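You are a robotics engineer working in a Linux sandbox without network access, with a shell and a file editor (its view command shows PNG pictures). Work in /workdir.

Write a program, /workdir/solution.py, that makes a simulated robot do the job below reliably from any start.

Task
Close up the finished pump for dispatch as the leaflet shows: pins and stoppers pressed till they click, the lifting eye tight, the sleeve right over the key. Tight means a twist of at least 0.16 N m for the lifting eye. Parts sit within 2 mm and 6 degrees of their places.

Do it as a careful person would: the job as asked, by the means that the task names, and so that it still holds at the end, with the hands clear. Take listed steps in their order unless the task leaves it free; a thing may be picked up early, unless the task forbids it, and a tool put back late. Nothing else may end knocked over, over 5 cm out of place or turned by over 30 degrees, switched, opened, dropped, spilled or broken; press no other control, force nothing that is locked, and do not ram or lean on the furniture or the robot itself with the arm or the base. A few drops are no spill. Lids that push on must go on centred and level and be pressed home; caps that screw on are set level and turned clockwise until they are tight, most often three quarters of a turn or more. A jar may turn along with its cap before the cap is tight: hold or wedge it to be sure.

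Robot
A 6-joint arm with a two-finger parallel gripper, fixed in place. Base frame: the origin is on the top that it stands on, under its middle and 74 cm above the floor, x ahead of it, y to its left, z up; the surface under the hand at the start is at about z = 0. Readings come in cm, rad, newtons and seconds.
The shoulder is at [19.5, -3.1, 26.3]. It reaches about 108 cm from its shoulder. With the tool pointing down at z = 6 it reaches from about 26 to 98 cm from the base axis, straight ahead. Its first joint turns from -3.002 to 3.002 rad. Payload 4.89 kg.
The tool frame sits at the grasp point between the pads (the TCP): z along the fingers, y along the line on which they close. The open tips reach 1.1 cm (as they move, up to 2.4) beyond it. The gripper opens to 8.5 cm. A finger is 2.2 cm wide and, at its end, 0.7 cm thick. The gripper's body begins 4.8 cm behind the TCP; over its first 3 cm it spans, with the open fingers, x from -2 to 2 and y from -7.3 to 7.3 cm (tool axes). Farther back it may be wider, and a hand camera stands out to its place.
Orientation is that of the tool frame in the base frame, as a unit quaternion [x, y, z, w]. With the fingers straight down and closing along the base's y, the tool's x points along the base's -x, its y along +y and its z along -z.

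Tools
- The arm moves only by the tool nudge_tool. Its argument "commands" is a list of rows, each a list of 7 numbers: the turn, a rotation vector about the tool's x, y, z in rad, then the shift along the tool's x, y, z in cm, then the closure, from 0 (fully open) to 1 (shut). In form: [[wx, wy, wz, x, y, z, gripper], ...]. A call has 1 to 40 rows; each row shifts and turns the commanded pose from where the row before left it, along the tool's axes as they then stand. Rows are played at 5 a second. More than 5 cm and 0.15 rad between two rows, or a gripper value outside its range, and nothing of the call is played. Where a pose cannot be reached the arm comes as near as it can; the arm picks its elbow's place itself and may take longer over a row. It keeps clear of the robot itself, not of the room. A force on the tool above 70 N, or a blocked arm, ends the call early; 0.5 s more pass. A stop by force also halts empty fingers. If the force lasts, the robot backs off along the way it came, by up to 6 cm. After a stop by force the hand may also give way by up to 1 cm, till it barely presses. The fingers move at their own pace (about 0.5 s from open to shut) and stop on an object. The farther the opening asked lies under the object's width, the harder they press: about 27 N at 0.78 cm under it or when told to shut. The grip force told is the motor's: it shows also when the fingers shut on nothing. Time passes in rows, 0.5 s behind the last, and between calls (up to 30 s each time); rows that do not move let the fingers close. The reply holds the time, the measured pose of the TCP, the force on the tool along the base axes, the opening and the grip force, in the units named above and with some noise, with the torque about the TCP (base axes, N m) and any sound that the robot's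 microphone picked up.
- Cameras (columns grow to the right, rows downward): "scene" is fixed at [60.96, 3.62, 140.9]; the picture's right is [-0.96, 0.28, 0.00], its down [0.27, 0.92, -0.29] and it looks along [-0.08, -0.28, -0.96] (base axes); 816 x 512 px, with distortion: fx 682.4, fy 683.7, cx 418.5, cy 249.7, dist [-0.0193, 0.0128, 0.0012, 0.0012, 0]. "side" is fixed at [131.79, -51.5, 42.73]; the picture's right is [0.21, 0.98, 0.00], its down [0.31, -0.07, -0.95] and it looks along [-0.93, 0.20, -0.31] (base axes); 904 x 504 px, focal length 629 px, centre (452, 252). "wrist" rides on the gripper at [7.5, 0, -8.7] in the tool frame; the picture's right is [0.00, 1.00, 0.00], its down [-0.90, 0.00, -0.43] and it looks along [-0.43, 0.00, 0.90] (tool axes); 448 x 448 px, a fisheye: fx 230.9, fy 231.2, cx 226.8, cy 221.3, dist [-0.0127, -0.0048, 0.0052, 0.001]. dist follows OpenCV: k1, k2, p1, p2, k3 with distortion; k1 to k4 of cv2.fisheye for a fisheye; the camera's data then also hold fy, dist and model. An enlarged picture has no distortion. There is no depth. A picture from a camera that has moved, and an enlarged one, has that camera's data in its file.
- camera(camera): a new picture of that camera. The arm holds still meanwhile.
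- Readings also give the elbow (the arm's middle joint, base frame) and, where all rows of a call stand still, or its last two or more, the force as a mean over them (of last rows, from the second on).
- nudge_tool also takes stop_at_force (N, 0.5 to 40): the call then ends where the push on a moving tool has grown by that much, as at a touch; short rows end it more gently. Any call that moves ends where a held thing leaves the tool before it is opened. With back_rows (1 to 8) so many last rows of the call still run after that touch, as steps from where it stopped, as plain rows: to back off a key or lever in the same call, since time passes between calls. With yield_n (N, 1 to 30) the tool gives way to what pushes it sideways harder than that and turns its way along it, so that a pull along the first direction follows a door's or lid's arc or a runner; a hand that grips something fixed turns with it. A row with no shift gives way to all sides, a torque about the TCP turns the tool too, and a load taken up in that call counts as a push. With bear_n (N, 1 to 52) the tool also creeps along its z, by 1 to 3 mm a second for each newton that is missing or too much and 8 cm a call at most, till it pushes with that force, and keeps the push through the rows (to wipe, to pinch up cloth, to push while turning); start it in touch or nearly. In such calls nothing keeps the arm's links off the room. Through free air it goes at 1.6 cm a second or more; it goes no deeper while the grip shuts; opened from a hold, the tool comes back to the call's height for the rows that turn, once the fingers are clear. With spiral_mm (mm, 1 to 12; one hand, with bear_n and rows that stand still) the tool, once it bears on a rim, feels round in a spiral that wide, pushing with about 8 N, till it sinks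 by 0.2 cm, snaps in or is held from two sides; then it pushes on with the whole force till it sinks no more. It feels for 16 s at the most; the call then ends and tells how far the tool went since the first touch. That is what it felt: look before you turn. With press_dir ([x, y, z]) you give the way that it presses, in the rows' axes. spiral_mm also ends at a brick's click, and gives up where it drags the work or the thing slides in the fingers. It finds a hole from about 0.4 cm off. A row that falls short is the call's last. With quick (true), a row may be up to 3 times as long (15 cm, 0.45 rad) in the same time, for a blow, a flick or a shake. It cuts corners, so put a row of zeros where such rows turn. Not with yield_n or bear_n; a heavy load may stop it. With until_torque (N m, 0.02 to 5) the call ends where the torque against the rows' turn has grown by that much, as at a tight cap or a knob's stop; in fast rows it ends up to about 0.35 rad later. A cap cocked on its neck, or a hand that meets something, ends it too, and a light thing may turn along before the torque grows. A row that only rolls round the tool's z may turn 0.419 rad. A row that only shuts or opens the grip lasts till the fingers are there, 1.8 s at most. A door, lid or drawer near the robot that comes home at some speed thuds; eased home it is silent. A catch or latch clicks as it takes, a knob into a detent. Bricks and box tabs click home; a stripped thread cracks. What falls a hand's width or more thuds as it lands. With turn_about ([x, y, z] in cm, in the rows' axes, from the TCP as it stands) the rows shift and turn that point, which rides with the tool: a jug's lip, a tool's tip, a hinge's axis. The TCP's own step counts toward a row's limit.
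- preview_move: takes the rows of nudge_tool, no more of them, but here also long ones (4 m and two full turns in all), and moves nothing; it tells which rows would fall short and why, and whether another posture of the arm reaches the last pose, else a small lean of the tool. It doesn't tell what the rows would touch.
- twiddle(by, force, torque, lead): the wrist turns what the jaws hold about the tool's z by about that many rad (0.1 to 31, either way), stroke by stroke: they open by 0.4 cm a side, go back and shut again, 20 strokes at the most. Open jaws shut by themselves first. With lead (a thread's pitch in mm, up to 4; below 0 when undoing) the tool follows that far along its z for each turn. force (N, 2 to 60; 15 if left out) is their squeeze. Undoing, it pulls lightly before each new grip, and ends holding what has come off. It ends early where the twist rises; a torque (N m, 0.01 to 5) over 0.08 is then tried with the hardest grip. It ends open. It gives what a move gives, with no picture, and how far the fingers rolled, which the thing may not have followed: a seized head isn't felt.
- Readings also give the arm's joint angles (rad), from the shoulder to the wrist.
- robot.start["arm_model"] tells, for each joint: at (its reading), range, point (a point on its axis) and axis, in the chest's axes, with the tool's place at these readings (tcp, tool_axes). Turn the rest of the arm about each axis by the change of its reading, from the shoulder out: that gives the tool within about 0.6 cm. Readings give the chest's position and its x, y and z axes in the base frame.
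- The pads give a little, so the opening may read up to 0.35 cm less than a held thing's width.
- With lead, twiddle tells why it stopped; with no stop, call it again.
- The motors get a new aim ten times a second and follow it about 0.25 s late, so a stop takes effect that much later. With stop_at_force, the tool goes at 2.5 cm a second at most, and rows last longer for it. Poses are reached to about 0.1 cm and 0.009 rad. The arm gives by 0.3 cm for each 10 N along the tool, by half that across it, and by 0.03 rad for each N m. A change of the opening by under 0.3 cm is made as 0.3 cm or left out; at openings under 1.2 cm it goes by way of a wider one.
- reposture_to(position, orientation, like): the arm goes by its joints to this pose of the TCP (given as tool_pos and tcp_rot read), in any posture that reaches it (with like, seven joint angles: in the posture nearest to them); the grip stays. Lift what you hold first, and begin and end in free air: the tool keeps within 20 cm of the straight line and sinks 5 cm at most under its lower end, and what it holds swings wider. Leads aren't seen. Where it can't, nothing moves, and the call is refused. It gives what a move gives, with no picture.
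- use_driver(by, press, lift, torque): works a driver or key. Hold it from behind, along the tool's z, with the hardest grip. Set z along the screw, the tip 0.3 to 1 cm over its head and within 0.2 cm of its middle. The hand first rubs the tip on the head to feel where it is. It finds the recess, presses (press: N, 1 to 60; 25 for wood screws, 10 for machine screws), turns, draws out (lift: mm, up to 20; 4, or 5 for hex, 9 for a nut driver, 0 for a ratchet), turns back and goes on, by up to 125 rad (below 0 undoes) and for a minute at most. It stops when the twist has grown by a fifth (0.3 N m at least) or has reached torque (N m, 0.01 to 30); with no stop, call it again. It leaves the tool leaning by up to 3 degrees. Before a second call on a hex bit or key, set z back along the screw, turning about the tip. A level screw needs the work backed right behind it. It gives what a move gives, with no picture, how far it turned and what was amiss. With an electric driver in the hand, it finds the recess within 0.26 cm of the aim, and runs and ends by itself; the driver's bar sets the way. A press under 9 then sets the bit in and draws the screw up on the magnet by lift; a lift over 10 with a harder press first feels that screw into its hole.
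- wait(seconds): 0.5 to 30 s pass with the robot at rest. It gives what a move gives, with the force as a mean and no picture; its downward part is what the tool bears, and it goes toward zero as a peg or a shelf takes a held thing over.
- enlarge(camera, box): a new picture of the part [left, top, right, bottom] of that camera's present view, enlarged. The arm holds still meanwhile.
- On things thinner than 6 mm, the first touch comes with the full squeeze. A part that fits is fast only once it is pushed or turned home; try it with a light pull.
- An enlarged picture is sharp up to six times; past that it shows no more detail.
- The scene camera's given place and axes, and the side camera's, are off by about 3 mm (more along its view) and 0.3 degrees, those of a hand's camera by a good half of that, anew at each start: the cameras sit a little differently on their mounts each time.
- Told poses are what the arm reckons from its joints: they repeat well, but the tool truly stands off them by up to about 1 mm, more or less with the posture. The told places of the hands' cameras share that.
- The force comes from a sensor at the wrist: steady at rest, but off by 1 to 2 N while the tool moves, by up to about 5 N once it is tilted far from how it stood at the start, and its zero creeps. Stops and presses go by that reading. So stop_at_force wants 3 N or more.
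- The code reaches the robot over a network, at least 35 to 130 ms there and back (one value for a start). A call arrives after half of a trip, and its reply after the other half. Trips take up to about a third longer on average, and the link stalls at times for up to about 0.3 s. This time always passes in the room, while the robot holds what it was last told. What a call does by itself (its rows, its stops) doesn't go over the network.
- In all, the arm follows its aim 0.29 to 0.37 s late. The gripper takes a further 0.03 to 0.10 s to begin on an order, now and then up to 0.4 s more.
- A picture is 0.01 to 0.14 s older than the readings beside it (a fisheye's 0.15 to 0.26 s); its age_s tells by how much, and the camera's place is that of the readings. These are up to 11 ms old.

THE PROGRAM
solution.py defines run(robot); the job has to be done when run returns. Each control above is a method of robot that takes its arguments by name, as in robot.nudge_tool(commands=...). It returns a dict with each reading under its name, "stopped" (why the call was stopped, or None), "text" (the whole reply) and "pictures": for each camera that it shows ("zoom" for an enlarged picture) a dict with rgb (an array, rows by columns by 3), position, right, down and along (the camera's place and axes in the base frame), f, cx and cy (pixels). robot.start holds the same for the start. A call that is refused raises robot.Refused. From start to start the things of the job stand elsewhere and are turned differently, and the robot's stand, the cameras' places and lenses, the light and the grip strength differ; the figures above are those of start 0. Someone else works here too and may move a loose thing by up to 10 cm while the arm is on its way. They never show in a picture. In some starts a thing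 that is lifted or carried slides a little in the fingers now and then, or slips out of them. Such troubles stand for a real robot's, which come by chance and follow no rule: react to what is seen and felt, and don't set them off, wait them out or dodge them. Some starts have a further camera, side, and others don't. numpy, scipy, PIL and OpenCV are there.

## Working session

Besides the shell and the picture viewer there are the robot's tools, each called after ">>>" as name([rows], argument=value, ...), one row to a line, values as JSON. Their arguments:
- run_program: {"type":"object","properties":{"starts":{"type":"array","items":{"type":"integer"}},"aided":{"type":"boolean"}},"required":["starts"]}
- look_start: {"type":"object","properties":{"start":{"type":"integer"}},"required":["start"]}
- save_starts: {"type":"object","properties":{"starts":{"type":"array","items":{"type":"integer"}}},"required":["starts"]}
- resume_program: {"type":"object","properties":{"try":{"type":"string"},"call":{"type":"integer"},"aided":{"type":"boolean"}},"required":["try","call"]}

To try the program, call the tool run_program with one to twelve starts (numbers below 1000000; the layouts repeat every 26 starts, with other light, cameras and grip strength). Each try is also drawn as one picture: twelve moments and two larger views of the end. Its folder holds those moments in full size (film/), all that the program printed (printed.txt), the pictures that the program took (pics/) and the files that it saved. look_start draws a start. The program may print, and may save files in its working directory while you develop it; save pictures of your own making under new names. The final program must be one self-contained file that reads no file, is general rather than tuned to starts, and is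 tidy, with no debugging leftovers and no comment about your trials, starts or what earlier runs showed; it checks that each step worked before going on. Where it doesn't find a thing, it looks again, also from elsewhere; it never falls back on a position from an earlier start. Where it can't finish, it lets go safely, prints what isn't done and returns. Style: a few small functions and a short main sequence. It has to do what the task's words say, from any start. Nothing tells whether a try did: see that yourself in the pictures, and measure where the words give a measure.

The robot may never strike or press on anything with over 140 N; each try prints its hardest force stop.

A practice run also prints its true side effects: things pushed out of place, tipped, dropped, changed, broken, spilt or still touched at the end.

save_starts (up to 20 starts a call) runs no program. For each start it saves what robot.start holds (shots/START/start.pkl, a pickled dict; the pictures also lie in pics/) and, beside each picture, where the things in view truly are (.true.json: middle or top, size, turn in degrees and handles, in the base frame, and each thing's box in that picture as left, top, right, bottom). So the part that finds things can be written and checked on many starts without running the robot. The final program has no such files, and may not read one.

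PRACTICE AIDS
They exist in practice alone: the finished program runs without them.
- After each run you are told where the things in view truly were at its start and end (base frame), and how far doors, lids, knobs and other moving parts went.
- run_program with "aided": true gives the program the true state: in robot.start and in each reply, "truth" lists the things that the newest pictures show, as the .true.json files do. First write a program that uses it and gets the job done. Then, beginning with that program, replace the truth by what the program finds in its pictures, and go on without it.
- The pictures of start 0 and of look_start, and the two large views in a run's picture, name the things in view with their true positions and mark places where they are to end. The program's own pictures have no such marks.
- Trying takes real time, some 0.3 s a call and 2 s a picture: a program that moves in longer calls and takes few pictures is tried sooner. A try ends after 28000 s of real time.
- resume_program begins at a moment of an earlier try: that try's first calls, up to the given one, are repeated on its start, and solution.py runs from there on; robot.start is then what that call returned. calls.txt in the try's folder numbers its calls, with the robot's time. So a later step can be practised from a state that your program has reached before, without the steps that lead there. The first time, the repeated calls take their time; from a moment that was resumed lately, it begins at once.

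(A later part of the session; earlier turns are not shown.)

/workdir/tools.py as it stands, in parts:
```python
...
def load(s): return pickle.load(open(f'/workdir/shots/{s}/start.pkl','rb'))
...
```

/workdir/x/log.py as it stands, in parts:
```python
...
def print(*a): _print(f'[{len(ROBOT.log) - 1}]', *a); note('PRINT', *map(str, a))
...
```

>>> run_program(starts=[90,91,92,93,94,95,96,97,98,99,100,101])

```text
start 90: the program ran to its end; ended at 1164 s after 499 calls; force stops 0; side effects: none; picture: runs/034_start90/film.png
truly, at the start (base frame, cm): large port seal middle [66.6, 1.7, 1.7], turned -174.0 degrees; large port cover middle [95.0, -1.5, 1.5], turned -136.0 degrees; small port seal middle [60.2, 1.0, 1.7], turned -174.0 degrees; small port cover middle [83.1, -7.1, 1.5], turned 25.0 degrees; shaft key middle [55.2, 0.5, 1.9], turned -174.0 degrees; shaft sleeve middle [84.0, -20.1, 2.5], turned 47.0 degrees; push pin middle [48.4, 1.0, 0.7], turned 119.0 degrees; push pin middle [43.9, 1.1, 0.7], turned -45.0 degrees; push pin middle [37.2, 6.9, 0.7], turned 135.0 degrees; push pin middle [39.1, -10.6, 0.7], turned -57.0 degrees; push pin middle [33.4, -2.5, 1.9], turned 180.0 degrees; push pin middle [31.2, -16.1, 0.7], turned 54.0 degrees; dust stopper middle [38.6, -19.5, 1.1], turned 47.0 degrees; dust stopper middle [33.9, -8.1, 1.1], turned -129.0 degrees; lifting eye middle [25.8, -0.5, 3.6], turned -90.0 degrees; finished pump middle [60.0, -10.5, 6.6], turned 180.0 degrees
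truly, at the end (base frame, cm): large port seal middle [52.8, -10.5, 12.9], turned 177.0 degrees; large port cover middle [52.8, -10.5, 13.9], turned -180.0 degrees; small port seal middle [64.8, -10.6, 12.9], turned 25.0 degrees; small port cover middle [64.8, -10.6, 13.9], turned 0.0 degrees; shaft key middle [73.2, -10.5, 7.8], turned -180.0 degrees; shaft sleeve middle [73.1, -10.5, 6.1], turned -180.0 degrees; push pin middle [54.6, -14.0, 13.5], turned -59.0 degrees; push pin middle [64.8, -13.4, 13.5], turned -105.0 degrees; push pin middle [51.0, -7.0, 13.5], turned -106.0 degrees; push pin middle [64.8, -7.6, 13.5], turned 30.0 degrees; push pin middle [54.6, -7.0, 13.5], turned 126.0 degrees; push pin middle [51.0, -14.0, 13.5], turned -119.0 degrees; dust stopper middle [46.4, -8.4, 13.4], turned 76.0 degrees; dust stopper middle [46.4, -12.6, 13.4], turned -131.0 degrees; lifting eye middle [59.2, -10.5, 14.7], turned -109.0 degrees
[499] The pump is closed up.
calls 500 cpu 146

start 91: the program ran to its end; ended at 1302 s after 532 calls; force stops 0; side effects: none; picture: runs/034_start91/film.png
truly, at the start (base frame, cm): large port seal middle [35.2, -38.8, 1.7], turned -56.0 degrees; large port cover middle [29.7, -19.8, 1.5], turned 80.0 degrees; small port seal middle [38.8, -44.1, 1.7], turned -56.0 degrees; small port cover middle [22.3, -27.4, 1.5], turned -171.0 degrees; shaft key middle [41.6, -48.3, 1.9], turned -56.0 degrees; shaft sleeve middle [48.0, -17.1, 2.5], turned 109.0 degrees; push pin middle [55.9, -68.1, 0.7], turned -69.0 degrees; push pin middle [58.3, -62.9, 1.9], turned -42.0 degrees; push pin middle [81.3, -70.3, 0.7], turned -36.0 degrees; push pin middle [58.2, -57.4, 1.9], turned -42.0 degrees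; push pin middle [66.0, -56.1, 0.7], turned -153.0 degrees; push pin middle [73.8, -57.9, 0.7], turned -167.0 degrees; dust stopper middle [76.2, -41.2, 1.1], turned 147.0 degrees; dust stopper middle [67.4, -46.7, 1.1], turned -56.0 degrees; lifting eye middle [75.7, -66.1, 0.9], turned -24.0 degrees; finished pump middle [49.9, -35.0, 6.6], turned -45.0 degrees
truly, at the end (base frame, cm): large port seal middle [55.0, -40.2, 12.9], turned 165.0 degrees; large port cover middle [55.0, -40.1, 13.9], turned -45.0 degrees; small port seal middle [46.5, -31.7, 12.9], turned -6.0 degrees; small port cover middle [46.5, -31.6, 13.9], turned 135.0 degrees; shaft key middle [40.5, -25.7, 7.8], turned -45.0 degrees; shaft sleeve middle [40.6, -25.8, 6.1], turned -45.0 degrees; push pin middle [58.7, -38.9, 13.5], turned 106.0 degrees; push pin middle [56.1, -36.4, 13.5], turned -120.0 degrees; push pin middle [48.5, -29.6, 13.5], turned -73.0 degrees; push pin middle [51.2, -41.3, 13.5], turned 15.0 degrees; push pin middle [44.4, -33.7, 13.5], turned -60.0 degrees; push pin middle [53.7, -43.8, 13.5], turned -120.0 degrees; dust stopper middle [58.0, -46.1, 13.4], turned 57.0 degrees; dust stopper middle [61.0, -43.1, 13.4], turned -26.0 degrees; lifting eye middle [50.4, -35.6, 14.7], turned 142.0 degrees; low stacking crate middle [43.8, 28.3, 5.5], turned -44.0 degrees
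[372] eye: the eye does not come along
[532] The pump is closed up.
calls 533 cpu 202

start 92: the program ran to its end; ended at 1388 s after 550 calls; force stops 0; side effects: none; picture: runs/034_start92/film.png
truly, at the start (base frame, cm): large port seal middle [55.5, -24.5, 1.7], turned 13.0 degrees; large port cover middle [26.8, -18.0, 1.5], turned -89.0 degrees; small port seal middle [61.7, -23.1, 1.7], turned 13.0 degrees; small port cover middle [38.7, -15.2, 1.5], turned -174.0 degrees; shaft key middle [66.6, -22.0, 1.9], turned 13.0 degrees; shaft sleeve middle [27.9, -2.5, 2.5], turned 96.0 degrees; push pin middle [82.8, -21.5, 1.9], turned 0.0 degrees; push pin middle [88.5, -26.3, 0.7], turned 100.0 degrees; push pin middle [105.1, -11.7, 0.7], turned -22.0 degrees; push pin middle [77.1, -21.2, 0.7], turned -28.0 degrees; push pin middle [84.5, -8.0, 0.7], turned 88.0 degrees; push pin middle [94.7, -6.5, 0.7], turned -120.0 degrees; dust stopper middle [66.9, 0.0, 1.1], turned -139.0 degrees; dust stopper middle [87.2, 6.0, 1.1], turned -36.0 degrees; lifting eye middle [99.0, -17.6, 0.9], turned 0.0 degrees; leaflet middle [56.2, 17.3, 13.3], turned -7.0 degrees
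truly, at the end (base frame, cm): large port seal middle [67.3, -9.5, 12.9], turned -2.0 degrees; large port cover middle [67.2, -9.5, 13.9], turned 0.0 degrees; small port seal middle [55.2, -9.5, 12.9], turned 26.0 degrees; small port cover middle [55.2, -9.5, 13.9], turned -180.0 degrees; shaft key middle [46.8, -9.5, 7.8], turned 0.0 degrees; shaft sleeve middle [46.9, -9.5, 6.1], turned 0.0 degrees; push pin middle [65.4, -13.0, 13.5], turned 61.0 degrees; push pin middle [55.2, -12.4, 13.5], turned -91.0 degrees; push pin middle [55.2, -6.6, 13.5], turned -165.0 degrees; push pin middle [65.4, -6.0, 13.5], turned 135.0 degrees; push pin middle [69.0, -6.0, 13.5], turned 30.0 degrees; push pin middle [69.0, -13.0, 13.5], turned -89.0 degrees; dust stopper middle [73.6, -7.4, 13.4], turned -106.0 degrees; dust stopper middle [73.6, -11.6, 13.4], turned -51.0 degrees; lifting eye middle [60.8, -9.5, 14.7], turned -179.0 degrees
[246] pin: the fingers missed the pin
[351] eye: the fingers missed the eye
[471] key: the key slipped out of the fingers
[479] key: the key does not sit right
[550] The pump is closed up.
calls 551 cpu 200

start 93: the program ran to its end; ended at 1365 s after 578 calls; force stops 0; side effects: none; picture: runs/034_start93/film.png
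truly, at the start (base frame, cm): large port seal middle [61.1, -22.6, 1.7], turned -11.0 degrees; large port cover middle [29.5, -24.1, 1.5], turned -143.0 degrees; small port seal middle [67.4, -23.9, 1.7], turned -11.0 degrees; small port cover middle [35.5, 1.1, 1.5], turned 31.0 degrees; shaft key middle [72.3, -24.8, 1.9], turned -11.0 degrees; shaft sleeve middle [24.9, -7.3, 2.5], turned 165.0 degrees; push pin middle [84.1, -26.8, 0.7], turned -31.0 degrees; push pin middle [90.1, -24.3, 0.7], turned 79.0 degrees; push pin middle [93.4, -28.4, 0.7], turned -82.0 degrees; push pin middle [78.3, -15.5, 0.7], turned 170.0 degrees; push pin middle [85.6, -11.8, 0.7], turned 155.0 degrees; push pin middle [98.8, -12.3, 0.7], turned 16.0 degrees; dust stopper middle [84.0, -4.5, 1.1], turned 45.0 degrees; dust stopper middle [88.7, -2.3, 1.1], turned -1.0 degrees; lifting eye middle [100.1, -27.8, 0.9], turned 66.0 degrees; finished pump middle [60.0, -9.5, 6.6], turned 0.0 degrees
truly, at the end (base frame, cm): large port seal middle [67.2, -9.5, 12.9], turned 11.0 degrees; large port cover middle [67.2, -9.5, 13.9], turned -180.0 degrees; small port seal middle [55.2, -9.5, 12.9], turned 27.0 degrees; small port cover middle [55.2, -9.5, 13.9], turned 0.0 degrees; shaft key middle [46.8, -9.5, 7.8], turned 0.0 degrees; shaft sleeve middle [46.9, -9.5, 6.1], turned 0.0 degrees; push pin middle [65.4, -6.0, 13.5], turned 135.0 degrees; push pin middle [55.2, -6.6, 13.5], turned 17.0 degrees; push pin middle [65.4, -13.0, 13.5], turned -89.0 degrees; push pin middle [55.2, -12.4, 13.5], turned -81.0 degrees; push pin middle [69.0, -13.0, 13.5], turned -79.0 degrees; push pin middle [69.0, -6.0, 13.5], turned -149.0 degrees; dust stopper middle [73.6, -11.6, 13.4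], turned 90.0 degrees; dust stopper middle [73.6, -7.4, 13.4], turned -2.0 degrees; lifting eye middle [60.8, -9.5, 14.7], turned -167.0 degrees
[56] large seal: the large seal slipped out of the fingers
[578] The pump is closed up.
calls 579 cpu 214

start 94: the program ran to its end; ended at 1366 s after 601 calls; force stops 0; side effects: none; picture: runs/034_start94/film.png
truly, at the start (base frame, cm): large port seal middle [49.7, -8.3, 1.7], turned -5.0 degrees; large port cover middle [20.9, -2.9, 1.5], turned -47.0 degrees; small port seal middle [56.1, -8.8, 1.7], turned -5.0 degrees; small port cover middle [34.3, 1.1, 1.5], turned -86.0 degrees; shaft key middle [61.1, -9.2, 1.9], turned -5.0 degrees; shaft sleeve middle [32.1, 15.4, 2.5], turned 77.0 degrees; push pin middle [77.3, -13.2, 0.7], turned -23.0 degrees; push pin middle [84.1, -11.0, 0.7], turned -161.0 degrees; push pin middle [99.3, -9.1, 0.7], turned 60.0 degrees; push pin middle [75.7, -7.2, 0.7], turned 46.0 degrees; push pin middle [86.2, 2.3, 0.7], turned 13.0 degrees; push pin middle [90.4, -2.5, 1.9], turned 0.0 degrees; dust stopper middle [87.4, 15.5, 1.1], turned -159.0 degrees; dust stopper middle [90.8, 9.1, 1.1], turned -72.0 degrees; lifting eye middle [99.3, -12.8, 0.9], turned 152.0 degrees
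truly, at the end (base frame, cm): large port seal middle [67.3, 5.5, 12.9], turned -150.0 degrees; large port cover middle [67.2, 5.5, 13.9], turned 0.0 degrees; small port seal middle [55.3, 5.5, 12.9], turned 39.0 degrees; small port cover middle [55.2, 5.5, 13.9], turned -180.0 degrees; shaft key middle [46.8, 5.5, 7.8], turned 1.0 degrees; shaft sleeve middle [46.9, 5.5, 6.1], turned 0.0 degrees; push pin middle [65.4, 9.0, 13.5], turned 149.0 degrees; push pin middle [69.0, 2.0, 13.5], turned -75.0 degrees; push pin middle [55.2, 8.4, 13.5], turned 31.0 degrees; push pin middle [55.2, 2.6, 13.5], turned -76.0 degrees; push pin middle [69.0, 9.0, 13.5], turned -61.0 degrees; push pin middle [65.4, 2.0, 13.5], turned 44.0 degrees; dust stopper middle [73.6, 3.4, 13.4], turned -135.0 degrees; dust stopper middle [73.6, 7.6, 13.4], turned 54.0 degrees; lifting eye middle [60.8, 5.5, 14.7], turned -102.0 degrees; low stacking crate middle [11.0, 46.0, 5.5], turned 1.0 degrees
[270] stopper: the arm was stopped: stopped in row 9: the held thing left the tool; the commanded pose is now the measured one
[350] stopper: the fingers missed the stopper
[601] The pump is closed up.
calls 602 cpu 185

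start 95: the program ran to its end; ended at 1521 s after 582 calls; force stops 0; side effects: none; picture: runs/034_start95/film.png
truly, at the start (base frame, cm): large port seal middle [37.4, -45.5, 1.7], turned -57.0 degrees; large port cover middle [21.8, -12.4, 1.5], turned -61.0 degrees; small port seal middle [40.9, -50.8, 1.7], turned -57.0 degrees; small port cover middle [22.7, -30.7, 1.5], turned -94.0 degrees; shaft key middle [43.6, -55.0, 1.9], turned -57.0 degrees; shaft sleeve middle [30.7, -6.1, 2.5], turned 55.0 degrees; push pin middle [54.2, -67.5, 1.9], turned -53.0 degrees; push pin middle [56.5, -70.5, 1.9], turned -53.0 degrees; push pin middle [58.8, -73.6, 1.9], turned -53.0 degrees; push pin middle [46.4, -61.1, 0.7], turned -130.0 degrees; push pin middle [65.9, -70.0, 0.7], turned 35.0 degrees; push pin middle [70.7, -76.7, 0.7], turned -152.0 degrees; dust stopper middle [71.8, -50.2, 1.1], turned 148.0 degrees; dust stopper middle [67.4, -55.4, 1.1], turned 146.0 degrees; lifting eye middle [68.9, -72.8, 0.9], turned 84.0 degrees; finished pump middle [46.3, -38.5, 6.6], turned -45.0 degrees
truly, at the end (base frame, cm): large port seal middle [51.4, -43.6, 12.9], turned -179.0 degrees; large port cover middle [51.4, -43.6, 13.9], turned -45.0 degrees; small port seal middle [42.9, -35.2, 12.9], turned -3.0 degrees; small port cover middle [42.9, -35.1, 13.9], turned -45.0 degrees; shaft key middle [37.0, -29.2, 7.8], turned -44.0 degrees; shaft sleeve middle [37.1, -29.3, 6.1], turned -45.0 degrees; push pin middle [47.7, -44.8, 13.5], turned 15.0 degrees; push pin middle [52.6, -39.9, 13.5], turned -105.0 degrees; push pin middle [50.2, -47.4, 13.5], turned -59.0 degrees; push pin middle [55.2, -42.4, 13.5], turned -105.0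 degrees; push pin middle [45.0, -33.1, 13.5], turned -56.0 degrees; push pin middle [40.9, -37.2, 13.5], turned -91.0 degrees; dust stopper middle [57.4, -46.6, 13.4], turned 43.0 degrees; dust stopper middle [54.5, -49.6, 13.4], turned -139.0 degrees; lifting eye middle [46.9, -39.1, 14.7], turned 177.0 degrees; low stacking crate middle [40.3, 24.8, 5.5], turned -44.0 degrees
[243] pin: the fingers missed the pin
[270] pin: the fingers missed the pin
[518] sleeve: the sleeve is not where it was
[582] The pump is closed up.
calls 583 cpu 262

start 96: the program ran to its end; ended at 1372 s after 551 calls; force stops 0; side effects: none; picture: runs/034_start96/film.png
truly, at the start (base frame, cm): large port seal middle [50.9, -23.2, 1.7], turned 10.0 degrees; large port cover middle [19.2, -9.9, 1.5], turned -173.0 degrees; small port seal middle [57.2, -22.0, 1.7], turned 10.0 degrees; small port cover middle [37.2, -13.4, 1.5], turned 165.0 degrees; shaft key middle [62.1, -21.1, 1.9], turned 10.0 degrees; shaft sleeve middle [38.9, -1.3, 2.5], turned -64.0 degrees; push pin middle [74.9, -25.0, 0.7], turned -134.0 degrees; push pin middle [87.7, -27.0, 0.7], turned -129.0 degrees; push pin middle [94.1, -27.4, 0.7], turned 173.0 degrees; push pin middle [84.7, -9.3, 0.7], turned 2.0 degrees; push pin middle [87.4, -4.6, 0.7], turned 83.0 degrees; push pin middle [99.8, -11.6, 0.7], turned -92.0 degrees; dust stopper middle [81.4, -3.4, 1.1], turned 97.0 degrees; dust stopper middle [93.0, -4.4, 1.1], turned -66.0 degrees; lifting eye middle [99.4, -24.4, 0.9], turned -122.0 degrees; seal rest middle [56.0, -22.2, 0.7], turned 10.0 degrees
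truly, at the end (base frame, cm): large port seal middle [67.2, -9.4, 12.9], turned -2.0 degrees; large port cover middle [67.2, -9.5, 13.9], turned -180.0 degrees; small port seal middle [55.2, -9.5, 12.9], turned 27.0 degrees; small port cover middle [55.2, -9.5, 13.9], turned 180.0 degrees; shaft key middle [46.8, -9.5, 7.8], turned -1.0 degrees; shaft sleeve middle [46.9, -9.5, 6.1], turned 0.0 degrees; push pin middle [55.2, -12.4, 13.5], turned -91.0 degrees; push pin middle [69.0, -13.0, 13.5], turned -91.0 degrees; push pin middle [69.0, -6.0, 13.5], turned -59.0 degrees; push pin middle [65.4, -6.0, 13.5], turned 136.0 degrees; push pin middle [55.2, -6.6, 13.5], turned 31.0 degrees; push pin middle [65.4, -13.0, 13.5], turned -90.0 degrees; dust stopper middle [73.6, -11.6, 13.4], turned 125.0 degrees; dust stopper middle [73.6, -7.4, 13.4], turned -66.0 degrees; lifting eye middle [60.8, -9.5, 14.7], turned -173.0 degrees
[423] key: the key does not come along
[431] key: the key does not sit right
[500] sleeve: the sleeve does not sit right
[525] sleeve: the sleeve does not sit right
[551] The pump is closed up.
calls 552 cpu 189

start 97: the program ran to its end; ended at 1254 s after 497 calls; force stops 0; side effects: none; picture: runs/034_start97/film.png
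truly, at the start (base frame, cm): large port seal middle [57.2, -24.5, 1.7], turned 2.0 degrees; large port cover middle [26.8, -14.6, 1.5], turned 10.0 degrees; small port seal middle [63.6, -24.2, 1.7], turned 2.0 degrees; small port cover middle [37.7, -19.5, 1.5], turned -137.0 degrees; shaft key middle [68.6, -24.0, 1.9], turned 2.0 degrees; shaft sleeve middle [47.5, 4.0, 2.5], turned -137.0 degrees; push pin middle [74.3, -21.8, 0.7], turned 136.0 degrees; push pin middle [81.3, -29.7, 0.7], turned -167.0 degrees; push pin middle [103.2, -11.2, 0.7], turned 17.0 degrees; push pin middle [82.8, -17.5, 1.9], turned 0.0 degrees; push pin middle [86.6, -17.5, 1.9], turned 0.0 degrees; push pin middle [75.0, -26.8, 0.7], turned -99.0 degrees; dust stopper middle [83.9, -4.3, 1.1], turned 35.0 degrees; dust stopper middle [88.2, 5.5, 1.1], turned -127.0 degrees; lifting eye middle [98.2, -15.7, 0.9], turned 163.0 degrees; leaflet middle [54.1, 25.2, 13.3], turned 2.0 degrees
truly, at the end (base frame, cm): large port seal middle [67.2, -9.5, 12.9], turned -116.0 degrees; large port cover middle [67.2, -9.5, 13.9], turned 0.0 degrees; small port seal middle [55.2, -9.5, 12.9], turned 27.0 degrees; small port cover middle [55.2, -9.5, 13.9], turned 180.0 degrees; shaft key middle [46.8, -9.5, 7.8], turned 1.0 degrees; shaft sleeve middle [46.9, -9.5, 6.1], turned 0.0 degrees; push pin middle [55.2, -12.4, 13.5], turned -105.0 degrees; push pin middle [69.0, -6.0, 13.5], turned 31.0 degrees; push pin middle [55.2, -6.6, 13.5], turned 0.0 degrees; push pin middle [65.4, -13.0, 13.5], turned 45.0 degrees; push pin middle [65.4, -6.0, 13.5], turned -75.0 degrees; push pin middle [69.0, -13.0, 13.5], turned -91.0 degrees; dust stopper middle [73.6, -11.6, 13.4], turned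 80.0 degrees; dust stopper middle [73.6, -7.4, 13.4], turned -170.0 degrees; lifting eye middle [60.8, -9.5, 14.7], turned -166.0 degrees
[497] The pump is closed up.
calls 498 cpu 162

start 98: the program ran to its end; ended at 1673 s after 658 calls; force stops 0; side effects: none; picture: runs/034_start98/film.png
truly, at the start (base frame, cm): large port seal middle [66.6, 0.4, 1.7], turned 178.0 degrees; large port cover middle [90.7, -0.6, 1.5], turned 91.0 degrees; small port seal middle [60.2, 0.7, 1.7], turned 178.0 degrees; small port cover middle [79.9, -2.7, 1.5], turned -175.0 degrees; shaft key middle [55.2, 0.8, 1.9], turned 178.0 degrees; shaft sleeve middle [91.0, -14.8, 2.5], turned 170.0 degrees; push pin middle [40.5, 6.1, 0.7], turned 165.0 degrees; push pin middle [48.8, 5.6, 0.7], turned 26.0 degrees; push pin middle [32.8, 6.9, 0.7], turned 154.0 degrees; push pin middle [39.0, -10.5, 0.7], turned 127.0 degrees; push pin middle [43.1, -1.9, 0.7], turned 106.0 degrees; push pin middle [33.0, -16.2, 0.7], turned -38.0 degrees; dust stopper middle [42.9, -24.6, 1.1], turned -142.0 degrees; dust stopper middle [36.3, -23.4, 1.1], turned -172.0 degrees; lifting eye middle [25.6, -6.9, 0.9], turned 76.0 degrees; leaflet middle [65.6, -45.2, 13.3], turned 175.0 degrees
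truly, at the end (base frame, cm): large port seal middle [52.8, -10.5, 12.9], turned 87.0 degrees; large port cover middle [52.8, -10.5, 13.9], turned 0.0 degrees; small port seal middle [64.8, -10.6, 12.9], turned 28.0 degrees; small port cover middle [64.8, -10.5, 13.9], turned 0.0 degrees; shaft key middle [73.2, -10.5, 7.8], turned -179.0 degrees; shaft sleeve middle [73.1, -10.5, 6.1], turned -180.0 degrees; push pin middle [54.6, -7.0, 13.5], turned -59.0 degrees; push pin middle [51.0, -14.0, 13.5], turned -137.0 degrees; push pin middle [51.0, -7.0, 13.5], turned -151.0 degrees; push pin middle [64.8, -13.4, 13.5], turned -44.0 degrees; push pin middle [64.8, -7.6, 13.5], turned 32.0 degrees; push pin middle [54.6, -14.0, 13.5], turned -119.0 degrees; dust stopper middle [46.4, -8.4, 13.4], turned -155.0 degrees; dust stopper middle [46.4, -12.6, 13.4], turned -159.0 degrees; lifting eye middle [59.2, -10.5, 14.7], turned 167.0 degrees
[126] small cover: the small cover does not go in
[127] small cover: the arm was stopped: stopped in row 24: the held thing left the tool; the commanded pose is now the measured one
[211] pin: the pin is not where it was
[477] eye: the eye slipped out of the fingers
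[658] The pump is closed up.
calls 659 cpu 377

start 99: the program ran to its end; ended at 1224 s after 509 calls; force stops 0; side effects: none; picture: runs/034_start99/film.png
truly, at the start (base frame, cm): large port seal middle [56.4, -39.6, 1.7], turned 139.0 degrees; large port cover middle [69.2, -71.9, 1.5], turned -55.0 degrees; small port seal middle [51.6, -35.3, 1.7], turned 139.0 degrees; small port cover middle [64.2, -44.9, 1.5], turned 153.0 degrees; shaft key middle [47.9, -32.0, 1.9], turned 139.0 degrees; shaft sleeve middle [57.9, -61.1, 2.5], turned -19.0 degrees; push pin middle [33.7, -21.4, 0.7], turned 109.0 degrees; push pin middle [26.3, -19.5, 0.7], turned 16.0 degrees; push pin middle [28.2, -8.9, 1.9], turned 138.0 degrees; push pin middle [40.4, -28.3, 0.7], turned -2.0 degrees; push pin middle [42.1, -22.6, 0.7], turned -151.0 degrees; push pin middle [25.6, -11.9, 1.9], turned 138.0 degrees; dust stopper middle [20.0, -30.8, 1.1], turned 163.0 degrees; dust stopper middle [21.7, -16.5, 1.1], turned 129.0 degrees; lifting eye middle [24.0, -7.9, 3.6], turned -132.0 degrees; leaflet middle [20.2, -63.4, 13.3], turned 137.0 degrees
truly, at the end (base frame, cm): large port seal middle [37.0, -37.7, 12.9], turned 133.0 degrees; large port cover middle [37.0, -37.7, 13.9], turned -45.0 degrees; small port seal middle [45.5, -46.2, 12.9], turned -4.0 degrees; small port cover middle [45.5, -46.2, 13.9], turned 135.0 degrees; shaft key middle [51.4, -52.1, 7.8], turned 135.0 degrees; shaft sleeve middle [51.3, -52.1, 6.1], turned 135.0 degrees; push pin middle [33.2, -38.9, 13.5], turned -105.0 degrees; push pin middle [47.5, -44.1, 13.5], turned -17.0 degrees; push pin middle [40.7, -36.5, 13.5], turned 104.0 degrees; push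 pin middle [43.4, -48.2, 13.5], turned -107.0 degrees; push pin middle [38.2, -33.9, 13.5], turned -46.0 degrees; push pin middle [35.8, -41.4, 13.5], turned 105.0 degrees; dust stopper middle [33.9, -31.7, 13.4], turned 164.0 degrees; dust stopper middle [31.0, -34.7, 13.4], turned 99.0 degrees; lifting eye middle [41.5, -42.2, 14.7], turned -142.0 degrees
[169] pin: the pin is not where it was
[509] The pump is closed up.
calls 510 cpu 124

start 100: the program ran to its end; ended at 1844 s after 761 calls; force stops 0; side effects: none; picture: runs/034_start100/film.png
truly, at the start (base frame, cm): large port seal middle [59.2, -23.3, 1.7], turned 4.0 degrees; large port cover middle [30.2, -11.6, 1.5], turned -85.0 degrees; small port seal middle [65.6, -22.9, 1.7], turned 4.0 degrees; small port cover middle [34.6, -23.1, 1.5], turned -149.0 degrees; shaft key middle [70.6, -22.5, 1.9], turned 4.0 degrees; shaft sleeve middle [35.9, 0.3, 2.5], turned 96.0 degrees; push pin middle [89.4, -25.6, 0.7], turned -140.0 degrees; push pin middle [86.6, -21.5, 1.9], turned 0.0 degrees; push pin middle [96.7, -24.1, 0.7], turned -44.0 degrees; push pin middle [82.8, -17.5, 1.9], turned 0.0 degrees; push pin middle [86.6, -17.5, 1.9], turned 0.0 degrees; push pin middle [91.4, -9.9, 0.7], turned 28.0 degrees; dust stopper middle [74.5, 7.3, 1.1], turned 177.0 degrees; dust stopper middle [81.8, -12.5, 1.1], turned -71.0 degrees; lifting eye middle [103.4, -17.9, 0.9], turned -178.0 degrees; finished pump middle [60.0, -9.5, 6.6], turned 0.0 degrees
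truly, at the end (base frame, cm): large port seal middle [67.2, -9.5, 12.9], turned -118.0 degrees; large port cover middle [67.2, -9.5, 13.9], turned -1.0 degrees; small port seal middle [55.3, -9.5, 12.9], turned 26.0 degrees; small port cover middle [55.2, -9.5, 13.9], turned -180.0 degrees; shaft key middle [46.8, -9.5, 7.8], turned 0.0 degrees; shaft sleeve middle [46.9, -9.5, 6.1], turned 0.0 degrees; push pin middle [55.2, -12.4, 13.5], turned -73.0 degrees; push pin middle [69.0, -13.0, 13.5], turned -15.0 degrees; push pin middle [55.2, -6.6, 13.5], turned 48.0 degrees; push pin middle [65.4, -13.0, 13.5], turned 45.0 degrees; push pin middle [65.4, -6.0, 13.5], turned 30.0 degrees; push pin middle [69.0, -6.0, 13.5], turned 27.0 degrees; dust stopper middle [73.6, -11.6, 13.4], turned -180.0 degrees; dust stopper middle [73.6, -7.4, 13.4], turned -131.0 degrees; lifting eye middle [60.8, -9.5, 14.7], turned -174.0 degrees
[109] large cover: the large cover does not go in
[284] pin: the pin is not where it was
[430] pin: the fingers missed the pin
[502] stopper: the fingers missed the stopper
[580] eye: the fingers missed the eye
[761] The pump is closed up.
calls 762 cpu 377

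start 101: the program ran to its end; ended at 2463 s after 884 calls; force stops 0; side effects: none; picture: runs/034_start101/film.png
truly, at the start (base frame, cm): large port seal middle [57.4, -4.7, 1.7], turned 9.0 degrees; large port cover middle [27.2, -1.3, 1.5], turned -28.0 degrees; small port seal middle [63.7, -3.7, 1.7], turned 9.0 degrees; small port cover middle [38.9, 3.0, 1.5], turned 11.0 degrees; shaft key middle [68.7, -2.9, 1.9], turned 9.0 degrees; shaft sleeve middle [26.9, 11.0, 2.5], turned 155.0 degrees; push pin middle [87.8, -6.4, 0.7], turned -113.0 degrees; push pin middle [93.0, -6.7, 0.7], turned -59.0 degrees; push pin middle [90.4, -1.5, 1.9], turned 0.0 degrees; push pin middle [82.7, 19.3, 0.7], turned -72.0 degrees; push pin middle [78.3, 10.7, 0.7], turned 5.0 degrees; push pin middle [100.6, 12.6, 0.7], turned 173.0 degrees; dust stopper middle [75.8, -1.9, 1.1], turned -92.0 degrees; dust stopper middle [77.8, 19.3, 1.1], turned -18.0 degrees; lifting eye middle [100.4, 6.3, 0.9], turned -92.0 degrees; seal rest middle [62.5, -3.9, 0.7], turned 9.0 degrees
truly, at the end (base frame, cm): large port seal middle [67.2, 10.5, 12.9], turned -124.0 degrees; large port cover middle [67.2, 10.5, 13.9], turned 0.0 degrees; small port seal middle [55.1, 10.5, 12.9], turned 56.0 degrees; small port cover middle [55.2, 10.5, 13.9], turned 0.0 degrees; shaft key middle [46.8, 10.5, 7.8], turned 1.0 degrees; shaft sleeve middle [46.9, 10.5, 6.1], turned 0.0 degrees; push pin middle [69.0, 7.0, 13.5], turned -76.0 degrees; push pin middle [65.4, 14.0, 13.5], turned 165.0 degrees; push pin middle [65.4, 7.0, 13.5], turned 75.0 degrees; push pin middle [55.2, 13.4, 13.5], turned 133.0 degrees; push pin middle [55.2, 7.6, 13.5], turned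 -110.0 degrees; push pin middle [69.0, 14.0, 13.5], turned -61.0 degrees; dust stopper middle [73.6, 8.4, 13.4], turned -136.0 degrees; dust stopper middle [73.6, 12.6, 13.4], turned -34.0 degrees; lifting eye middle [60.8, 10.5, 14.7], turned -90.0 degrees; low stacking crate middle [11.0, 51.0, 5.5], turned 1.0 degrees
[273] pin: the pin slipped out of the fingers
[384] pin: no pin is to be had
[401] pin: no pin is to be had
[418] pin: no pin is to be had
[435] pin: no pin is to be had
[581] eye: the arm was stopped: stopped in row 12: the held thing left the tool; the commanded pose is now the measured one
[627] eye: the arm was stopped: stopped in row 9: the held thing left the tool; the commanded pose is now the measured one
[653] eye: the eye does not come along
[693] eye: the eye does not come along
[884] The pump is closed up.
calls 885 cpu 760
```

```bash
cd /workdir; f() { awk -v a=$2 -v b=$3 '{n=substr($1,2,length($1)-2)+0; if (n>=a && n<=b) print}' runs/034_start$1/notes.txt | grep -v "confirm\|\] rank\|leads\|\] free" | uniq | awk '!(($2=="examine"||$2=="locate") && $1==p && $2==q){print} {p=$1;q=$2}' | cut -c1-210; }; echo 96; f 96 410 551; echo 92; f 92 455 500
```

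```text
96
[413] examine eye 0.58 0.54 [0.58 0.58 0.22 0.3  0.18 0.22 0.05 0.02] [ 0.02 -0.03 -0.  ] [-0.    0.01  1.69]
[413] STATE 13 key 107
[413] PLAN key 0.55 True [ 61.93 -21.     1.85] width 1 tilts [0. 0.]
[416] hover key 0.93 [ 0.08 -0.06 -0.  ]  0.93 1.0
[420] gripped 1.0 22.0 1 [-0.03 -0.03 -0.06] True
[421] HEARD stopped in row 6: the held thing left the tool; the commanded pose is now the measured one
[423] PRINT key: the key does not come along
[427] examine key 0.67 0.64 [0.67 0.65 0.43 0.54] [-0.02  0.02 -0.24] [-0.01 -0.02  0.01]
[431] examine key 0.58 0.67 [0.44 0.58 0.   0.06] [-0.05 -0.05 -0.53] [ 0.    0.01 -0.  ]
[431] PRINT key: the key does not sit right
[435] examine key 0.58 0.58 [ 0.58  0.41  0.3  -0.08] [-0.05 -0.04 -0.51] [ 0.01  0.01 -0.  ]
[445] locate key 0.08 [62.22 -8.45 14.68] [0.95 0.19 0.27]
[449] locate key 0.23 [46.91 -9.8   8.17] [-0.04  0.92  0.38]
[453] locate key 0.33 [53.24 -7.4  12.96] [ 0.11 -0.36  0.93]
[458] SCAN 5 lacks [] 155
[458] SURVEY 5 lacks [] 155
[458] PLAN key 5.99 True [ 62.05 -21.31   1.85] width 1 tilts [0. 0.]
[461] hover key 0.92 [ 0.07 -0.09 -0.  ]  0.92 1.0
[465] gripped 1.0 22.5 1 [-0.03 -0.06  0.06] True
[468] hand key 0.67 [-0.03 -0.04  0.01] [-0.    0.01  0.01] slid 0.86 [ 0.02 -0.05 -0.89] [-0.01 -0.25  0.  ] 22.3
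[468] pump [ 0.02 -0.05  0.02]
[471] in [-0.   -0.04  0.02] 0.14 [-1.   0.   6.1] False False 22.1
[477] examine key 0.84 0.84 [0.58 0.78 0.84 0.62] [-0.02  0.    0.04] [ 0.03  0.02 -0.01]
[477] STATE 14 sleeve 158
[479] mouth 0.92 0.9 -0.7
[479] PLAN sleeve 2.54 True [38.77 -1.22  2.5 ] width 5 tilts [ 0. 45.]
[482] hover sleeve 0.85 [-0.04 -0.02  0.  ]  0.85 1.0
[486] gripped 4.99 25.8 5 [-0.06 -0.03  0.  ] True
[489] hand sleeve 0.78 [ 0.05  0.01 -0.01] [ 0.01 -0.02  0.01] slid 0.69 [-0.25  0.    0.17] [ 0.   -0.03  0.  ] 25.4
[489] pump [ 0.01 -0.04 -0.01]
[493] in [0.   0.01 0.03] 0 [-0.4 -0.5  0.2] True False 25.8
[494] in [0.03 0.01 0.01] 0 [-8.04 -1.48  1.43] False False 25.6
[500] examine sleeve 0.86 0.51 [ 0.81  0.81  0.81  0.81  0.18  0.86  0.15  0.15  0.02 -0.02  0.03  0.01  0.    0.    0.    0.   -0.11 -0.05 -0.1   0.03  0.06  0.07] [-0.05 -0.02  0.29] [-0.01  0.    0.79]
[500] PRINT sleeve: the sleeve does not sit right
[504] examine sleeve 0.85 0.8 [ 0.78  0.78  0.78  0.78  0.85  0.17  0.15  0.15 -0.01 -0.02 -0.02 -0.02 -0.02 -0.04 -0.02 -0.03 -0.08 -0.07  0.08  0.06  0.09  0.08] [-0.05 -0.01  0.28] [-0.01 -0.01  0.79]
[504] PLAN sleeve 6.85 True [46.56 -9.41  6.12] width 5 tilts [0. 1.]
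[507] hover sleeve 0.84 [ 0.24 -0.03 -0.  ]  0.84 1.0
[511] gripped 4.99 23.1 5 [-0.04  0.01 -0.04] True
[514] hand sleeve 0.63 [ 0.03 -0.02  0.01] [-0. -0. -0.] slid 0.63 [-0.05 -0.01  0.08] [-0.   -0.01 -0.  ] 22.6
[514] pump [ 0.   -0.02  0.01]
[518] in [-0.02  0.06  0.02] 0 [-0.7 -0.1  0.5] True False 22.8
[519] in [-0.02  0.06  0.02] 0 [-8.12 -0.52  1.3 ] False False 22.7
[525] examine sleeve 0.87 0.41 [ 0.8   0.8   0.8   0.8   0.19  0.87  0.17  0.17 -0.02 -0.02  0.02  0.02  0.02  0.02  0.02  0.02 -0.09 -0.06 -0.11  0.08  0.07  0.07] [-0.09 -0.01  0.27] [-0.01 -0.01  0.79]
[525] PRINT sleeve: the sleeve does not sit right
[529] examine sleeve 0.79 0.73 [ 0.77  0.77  0.77  0.77  0.79  0.16  0.14  0.14 -0.   -0.01 -0.01 -0.01 -0.03 -0.04 -0.01 -0.03 -0.09 -0.08  0.1   0.07  0.1   0.09] [-0.04 -0.03  0.28] [-0.01 -0.01  0.79]
[529] PLAN sleeve 9.21 True [46.56 -9.43  6.13] width 5 tilts [ 0. 45.]
[532] hover sleeve 0.84 [ 0.23 -0.01 -0.  ]  0.84 1.0
[536] gripped 4.99 22.7 5 [-0.    0.04 -0.03] True
[539] hand sleeve 0.73 [ 0.02 -0.03  0.01] [-0.01 -0.    0.  ] slid 0.74 [-0.06 -0.03  0.07] [-0.01 -0.01  0.  ] 23.1
[539] pump [ 0.01 -0.05 -0.03]
[543] in [-0.02  0.05  0.02] 0 [-0.7 -0.3  0.2] True False 22.5
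[544] in [-0.03  0.05  0.01] 0 [-8.03 -1.07  1.68] False False 22.9
[550] examine sleeve 0.85 0.83 [ 0.84  0.84  0.84  0.84  0.18  0.85  0.17  0.17 -0.01  0.02  0.03  0.05  0.03  0.05  0.03  0.04 -0.09 -0.06 -0.1   0.06  0.05  0.07] [-0.04  0.02  0.11] [-0.01 -0.04  0.79]
[551] PRINT The pump is closed up.
92
[458] stroke [60.85 -9.47 18.01] 0.88 [ 1.2 -0.6  1.1] [ 0.02  0.1  -0.29] stopped in row 14: the torque grew by the amount a
[464] examine eye 0.53 0.51 [0.49 0.53 0.29 0.19 0.26 0.16 0.03 0.02] [0.   0.   0.02] [ 0.  -0.   1.6]
[464] STATE 13 key 142
[464] PLAN key 0.52 True [ 66.62 -21.95   1.85] width 1 tilts [0. 0.]
[467] hover key 0.94 [-0.03  0.01 -0.  ]  0.94 1.0
[470] gripped 0.99 22.1 1 [-0.02  0.   -0.05] True
[471] HEARD stopped in row 10: the held thing left the tool; the commanded pose is now the measured on
[471] PRINT key: the key slipped out of the fingers
[475] examine key 0.58 0.6 [0.57 0.58 0.27 0.44] [ 0.02  0.03 -0.22] [ 0.01 -0.01 -3.14]
[479] examine key 0.44 0.44 [0.41 0.44 0.37 0.37] [-0.02 -0.08 -0.36] [ 0. -0.  0.]
[479] PRINT key: the key does not sit right
[483] examine key 0.52 0.52 [0.52 0.28 0.2  0.17] [-0.06 -0.04 -0.52] [0.01 0.01 0.  ]
[493] locate key 0.15 [49.47 -8.78  9.75] [0.23 0.09 0.97]
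[497] locate key 0.17 [ 54.97 -12.82  13.24] [-0.01 -0.08  1.  ]
```

```bash
cd /workdir && cat > n.sh <<'EOF'
#!/bin/bash
awk -v a=$3 -v b=$4 '{n=substr($1,2,length($1)-2)+0; if (n>=a && n<=b) print}' runs/$(printf %03d $1)_start$2/notes.txt | grep -v "confirm\|\] rank\|leads\|\] free" | uniq | awk '!(($2=="examine"||$2=="locate") && $1==p && $2==q){print} {p=$1;q=$2}' | cut -c1-${5:-210}
EOF
chmod +x n.sh; echo 98; ./n.sh 34 98 98 165; echo 100; ./n.sh 34 100 80 140
```

```text
98
[100] hover small cover 0.97 [-0.15  0.02  0.  ]  0.97 1.0
[104] gripped 1.92 24.3 2 [-0.   -0.02 -0.03] True
[107] hand small cover 0.61 [0.21 0.03 0.  ] [-0.  0.  0.] slid 0.82 [-0.06  0.04  0.62] [-0.01 -0.01  0.  ] 24.5
[107] pump [ 0.    0.   -0.01]
[110] in [ 0.02 -0.05  1.18] 0 [0.3 0.4 1. ] True False 24.1
[111] SPIRAL  [0.0, 0.0, 1.0]]
[111] in [ 0.01 -0.21  0.55] 0 [0.12 2.38 6.15] True False 23.9
[114] hand small cover 0.64 [ 0.1 -0.   0. ] [ 0.  0. -0.] slid 0.82 [-0.24  0.01  0.56] [-0. -0. -0.] 24.1
[114] pump [-0.01  0.01 -0.01]
[117] in [-0.09  0.02  1.24] 0 [0.2 0.5 0.7] True False 24.7
[118] SPIRAL  [0.0, 0.0, 1.0]]
[118] in [-0.03 -0.3   0.55] 0 [-0.78  2.17  6.3 ] True False 25.0
[121] hand small cover 0.65 [-0.04 -0.   -0.  ] [-0.  0.  0.] slid 0.83 [-0.38  0.01  0.53] [-0.01  0.    0.  ] 24.4
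[121] pump [-0.02 -0.01 -0.01]
[124] in [-0.04 -0.06  1.15] 0 [0.5 0.7 0.8] True False 23.8
[125] SPIRAL  [0.0, 0.0, 1.0]]
[125] in [-0.01 -0.29  0.55] 0 [0.81 2.68 6.29] True False 24.5
[126] PRINT small cover: the small cover does not go in
[127] HEARD heard: thud
[127] HEARD stopped in row 24: the held thing left the tool; the commanded pose is now the measured on
[127] PRINT small cover: the arm was stopped: stopped in row 24: the held thing left the tool; the commanded pose is now the measured one
[131] examine small cover 0.39 0.8 [0.28 0.26 0.39 0.16 0.38 0.1 ] [0.25 0.14 0.39] [ 0.01  0.08 -0.  ]
[151] locate small cover 0.94 [ 74.93 -25.88   1.46] [-0.  0. -1.]
[151] SURVEY 0 lacks [] 106
[151] PLAN small cover 33.97 False [ 74.93 -25.88   1.46] width 2 tilts [ 0. 52.]
[154] hover small cover 0.97 [-0.02 -0.02  0.  ]  0.97 1.0
[157] gripped 2.11 30.4 2 [ 0.03 -0.04 -0.03] True
100
[81] examine small seal 0.06 0.016272068
[81] STATE 2 large cover 69
[81] PLAN large cover 0.86 True [ 30.2  -11.56   1.45] width 2 tilts [30. 30.]
[84] hover large cover 0.97 [0.06 0.02 0.  ]  0.97 1.0
[88] gripped 1.92 42.8 2 [-0.09 -0.02 -0.  ] True
[91] hand large cover 0.53 [-0.12  0.04 -0.  ] [-0.   -0.01 -0.  ] slid 0.9 [-0.36  0.05  0.6 ] [-0.01 -0.01 -0.  ] 43.3
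[91] pump [ 0.01 -0.01  0.01]
[93] in [0.05 0.05 1.19] 0 [-0.2  0.2  0.3] True False 43.0
[94] SPIRAL  [0.0, 0.0, 1.0]]
[94] in [0.07 0.23 0.65] 0 [-0.96 -0.16  7.25] True False 42.6
[97] hand large cover 0.55 [0.02 0.01 0.  ] [-0.   -0.   -0.01] slid 0.91 [-0.19  0.    0.6 ] [0.   0.02 0.  ] 43.6
[97] pump [ 0.03 -0.02  0.01]
[100] in [0.05 0.14 0.78] 0 [-1.3 -1.5  1.3] True False 43.3
[101] SPIRAL t touch: [-0.22, -0.18, -0.11]
[101] in [0.18 0.22 0.72] 0 [-0.03 -1.37  6.89] False False 42.3
[104] hand large cover 0.57 [-0.03 -0.01 -0.  ] [-0. -0.  0.] slid 0.9 [-0.16 -0.02  0.48] [ 0.   -0.    0.01] 42.7
[104] pump [ 0.03 -0.01  0.01]
[107] in [0.13 0.16 0.77] 0 [-0.8 -2.7  2.4] True False 42.9
[108] SPIRAL 9, -0.21, -0.19]
[108] in [0.12 0.24 0.59] 0 [-0.11  0.66  7.67] False False 43.2
[109] PRINT large cover: the large cover does not go in
[120] locate large cover 0.94 [52.03  6.53  1.43] [0. 0. 1.]
[124] examine large cover 0.4 0.77 [0.34 0.25 0.4  0.28 0.39 0.15] [ 0.   -0.32  0.57] [-0.04  0.   -0.  ]
[140] SURVEY 0 lacks [] 120
[140] PLAN large cover 0.29 True [52.04  6.54  1.43] width 2 tilts [0. 0.]
```

```bash
cd /workdir && export OPENBLAS_NUM_THREADS=1 && cat > t43.py <<'EOF'
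import pickle,glob,numpy as np,collections
np.set_printoptions(precision=2,suppress=True,linewidth=200)
rows=collections.defaultdict(list)
for d in sorted(glob.glob('runs/03[014]_start*')):
    L,N=pickle.load(open(d+'/log.pkl','rb'))
    for j,(i,a,k) in enumerate(N):
        if a[0]=='hand':
            ins=[]
            for i2,a2,k2 in N[j+1:]:
                if a2[0] in('hand','PLAN','STATE','examine','press','PRINT'): break
                if a2[0]=='in': ins.append(a2[1][2])
            rows[a[1]].append((a[6]-a[2],d[5:],i,a[2],a[6],a[3],a[7],a[8],np.array(ins)))
for n,R in rows.items():
    R.sort(key=lambda r:-r[0]); print(n,len(R),'steady pct',np.percentile([r[3] for r in R],[0,5,25,50,100]))
    for r in R[:14]:
        if r[0]>0.1: print('   %.2f'%r[0],r[1],r[2],'%.2f %.2f'%r[3:5],*r[5:])
EOF
python t43.py
```

```text
large seal 34 steady pct [0.5  0.58 0.64 0.68 0.86]
   0.24 031_start89 49 0.50 0.74 [-0.03 -0.05 -0.01] [-0.18 -0.06  0.78] [ 0.   -0.02  0.01] [1.09 1.09]
   0.22 034_start93 96 0.63 0.85 [ 0.08 -0.02  0.01] [-0.33 -0.    0.57] [-0.   -0.01 -0.01] [1.09 1.09]
   0.15 031_start79 177 0.69 0.84 [ 0.12 -0.02  0.  ] [-0.26 -0.03  0.6 ] [ 0.   -0.    0.01] [1.17 1.17]
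small seal 34 steady pct [0.47 0.76 0.8  0.84 0.9 ]
   0.12 031_start83 111 0.78 0.90 [ 0.04  0.02 -0.  ] [-0.25  0.03  0.29] [ 0.   -0.01 -0.02] [0.94 0.94]
   0.11 034_start91 76 0.76 0.86 [ 0.12 -0.02  0.  ] [-0.27 -0.01  0.42] [ 0.    0.   -0.02] [0.88 0.88]
large cover 37 steady pct [0.53 0.57 0.81 0.83 0.92]
   0.38 034_start100 91 0.53 0.90 [-0.12  0.04 -0.  ] [-0.36  0.05  0.6 ] [-0.01 -0.01 -0.  ] [1.19 0.65 0.65]
   0.36 034_start100 97 0.55 0.91 [0.02 0.01 0.  ] [-0.19  0.    0.6 ] [0.   0.02 0.  ] [0.78 0.72 0.72]
   0.32 034_start100 104 0.57 0.90 [-0.03 -0.01 -0.  ] [-0.16 -0.02  0.48] [ 0.   -0.    0.01] [0.77 0.59 0.59]
small cover 37 steady pct [0.61 0.64 0.77 0.8  0.85]
   0.21 034_start98 107 0.61 0.82 [0.21 0.03 0.  ] [-0.06  0.04  0.62] [-0.01 -0.01  0.  ] [1.18 0.55 0.55]
   0.18 034_start98 114 0.64 0.82 [ 0.1 -0.   0. ] [-0.24  0.01  0.56] [-0. -0. -0.] [1.24 0.55 0.55]
   0.18 034_start98 121 0.65 0.83 [-0.04 -0.   -0.  ] [-0.38  0.01  0.53] [-0.01  0.    0.  ] [1.15 0.55 0.55]
pin 200 steady pct [0.22 0.46 0.54 0.67 0.85]
   0.31 034_start93 352 0.43 0.73 [ 0.16 -0.06  0.01] [-0.01 -0.05  0.49] [-0.    0.01 -0.01] [0.59 0.59 0.59]
   0.16 034_start96 152 0.61 0.77 [ 0.08 -0.03  0.01] [-0.42 -0.03  0.73] [ 0.    0.01 -0.01] [0.59 0.59 0.59]
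   0.14 034_start98 243 0.56 0.70 [-0.13  0.01 -0.  ] [-0.37  0.04  0.28] [-0.01  0.03  0.02] [0.67 0.67 0.67]
   0.12 030_start49 404 0.49 0.60 [ 0.06 -0.04  0.  ] [-0.29 -0.04  0.45] [ 0.   -0.03  0.01] [0.65 0.65 0.65]
   0.10 031_start81 231 0.38 0.48 [-0.13 -0.07 -0.  ] [-0.67 -0.05  0.6 ] [-0.   -0.02 -0.01] [0.59 0.59 0.59]
   0.10 030_start66 294 0.51 0.61 [ 0.03 -0.05  0.  ] [-0.45 -0.06  0.65] [0.   0.02 0.02] [0.71 0.71 0.71]
stopper 62 steady pct [0.55 0.63 0.67 0.7  0.85]
eye 31 steady pct [0.38 0.42 0.51 0.54 0.69]
   0.21 031_start80 469 0.38 0.60 [-0.06 -0.01 -0.01] [ 0.06 -0.01 -0.67] [-0.    0.31 -0.  ] [0.94 0.94]
   0.17 034_start94 467 0.51 0.68 [-0.05 -0.01 -0.  ] [-0.2  -0.01 -0.11] [-0.    0.15  0.  ] [0.95 0.95 0.95]
   0.16 030_start51 485 0.46 0.62 [-0.02  0.03  0.  ] [-0.08  0.03 -0.5 ] [-0.    0.3  -0.01] [0.99 0.99]
   0.16 034_start101 737 0.52 0.67 [-0.06  0.   -0.  ] [ 0.11  0.   -0.56] [ 0.    0.2  -0.01] [1.09 1.09 1.09]
   0.14 034_start95 410 0.51 0.65 [-0.  0.  0.] [-0.18  0.   -0.3 ] [ 0.    0.28 -0.01] [0.97 0.97 0.97]
   0.10 031_start78 487 0.52 0.63 [-0.16 -0.05 -0.01] [ 0.13 -0.06 -0.63] [0.01 0.15 0.02] [0.81 0.81]
key 30 steady pct [0.5  0.52 0.56 0.66 0.87]
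   0.35 030_start67 508 0.53 0.88 [-0.01 -0.07  0.  ] [ 0.02 -0.07 -0.55] [ 0.   -0.48 -0.01] [0.02 0.02 0.01]
   0.33 031_start79 595 0.50 0.83 [ 0.07 -0.05  0.01] [ 0.07 -0.06 -0.57] [-0.   -0.48  0.  ] [0.11 0.11 0.11]
   0.31 031_start87 519 0.54 0.85 [-0.01 -0.02  0.01] [-0.07 -0.03 -0.28] [ 0.   -0.47 -0.01] [-0.   -0.   -0.01]
   0.31 034_start95 506 0.54 0.84 [0.03 0.03 0.01] [-0.07  0.03 -0.39] [ 0.   -0.43 -0.01] [0.04 0.04 0.03]
   0.26 034_start93 545 0.54 0.81 [-0.01  0.05  0.  ] [-0.23  0.05 -0.34] [-0.   -0.47 -0.01] [0.14 0.14 0.14]
   0.26 031_start81 471 0.53 0.79 [-0.07  0.01  0.01] [-0.19 -0.   -0.35] [ 0.   -0.44 -0.01] [0.07 0.07 0.06]
   0.25 034_start97 464 0.59 0.84 [-0.05 -0.02  0.01] [ 0.02 -0.01 -0.66] [ 0.   -0.42 -0.01] [0.08 0.08 0.07]
   0.24 030_start49 603 0.58 0.81 [-0.03  0.02  0.  ] [ 0.06  0.01 -0.69] [ 0.   -0.46 -0.01] [0.13 0.13 0.12]
   0.23 030_start51 586 0.51 0.74 [0.   0.05 0.  ] [-0.01  0.05 -0.45] [ 0.   -0.46 -0.01] [0.05 0.05 0.04]
   0.21 030_start66 557 0.56 0.76 [0.04 0.01 0.01] [ 0.15  0.   -0.76] [ 0.   -0.47 -0.02] [0.08 0.08 0.08]
   0.20 030_start48 509 0.63 0.82 [-0.02  0.01  0.  ] [ 0.04  0.02 -0.57] [ 0.   -0.43 -0.02] [0.04 0.04 0.04]
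   0.19 034_start96 468 0.67 0.86 [-0.03 -0.04  0.01] [ 0.02 -0.05 -0.89] [-0.01 -0.25  0.  ] [0.02 0.02 0.02]
   0.18 034_start101 831 0.67 0.85 [-0.03 -0.05  0.  ] [ 0.17 -0.06 -0.79] [-0.   -0.47 -0.01] [0.09 0.09 0.08]
   0.18 034_start91 498 0.66 0.84 [ 0.15 -0.03  0.01] [ 0.28 -0.03 -0.77] [ 0.   -0.46 -0.  ] [0.12 0.12 0.11]
sleeve 33 steady pct [0.01 0.66 0.72 0.76 0.88]
   0.74 031_start78 609 0.01 0.75 [ 0.    0.01 -0.  ] [-0.03 -0.    0.9 ] [-0.01 -0.04 -0.  ] [ 0.    0.   -0.02]
   0.12 030_start48 531 0.68 0.80 [-0.11 -0.   -0.  ] [-0.28 -0.    0.35] [ 0.   -0.01  0.02] [5.32 5.19 5.19]
```

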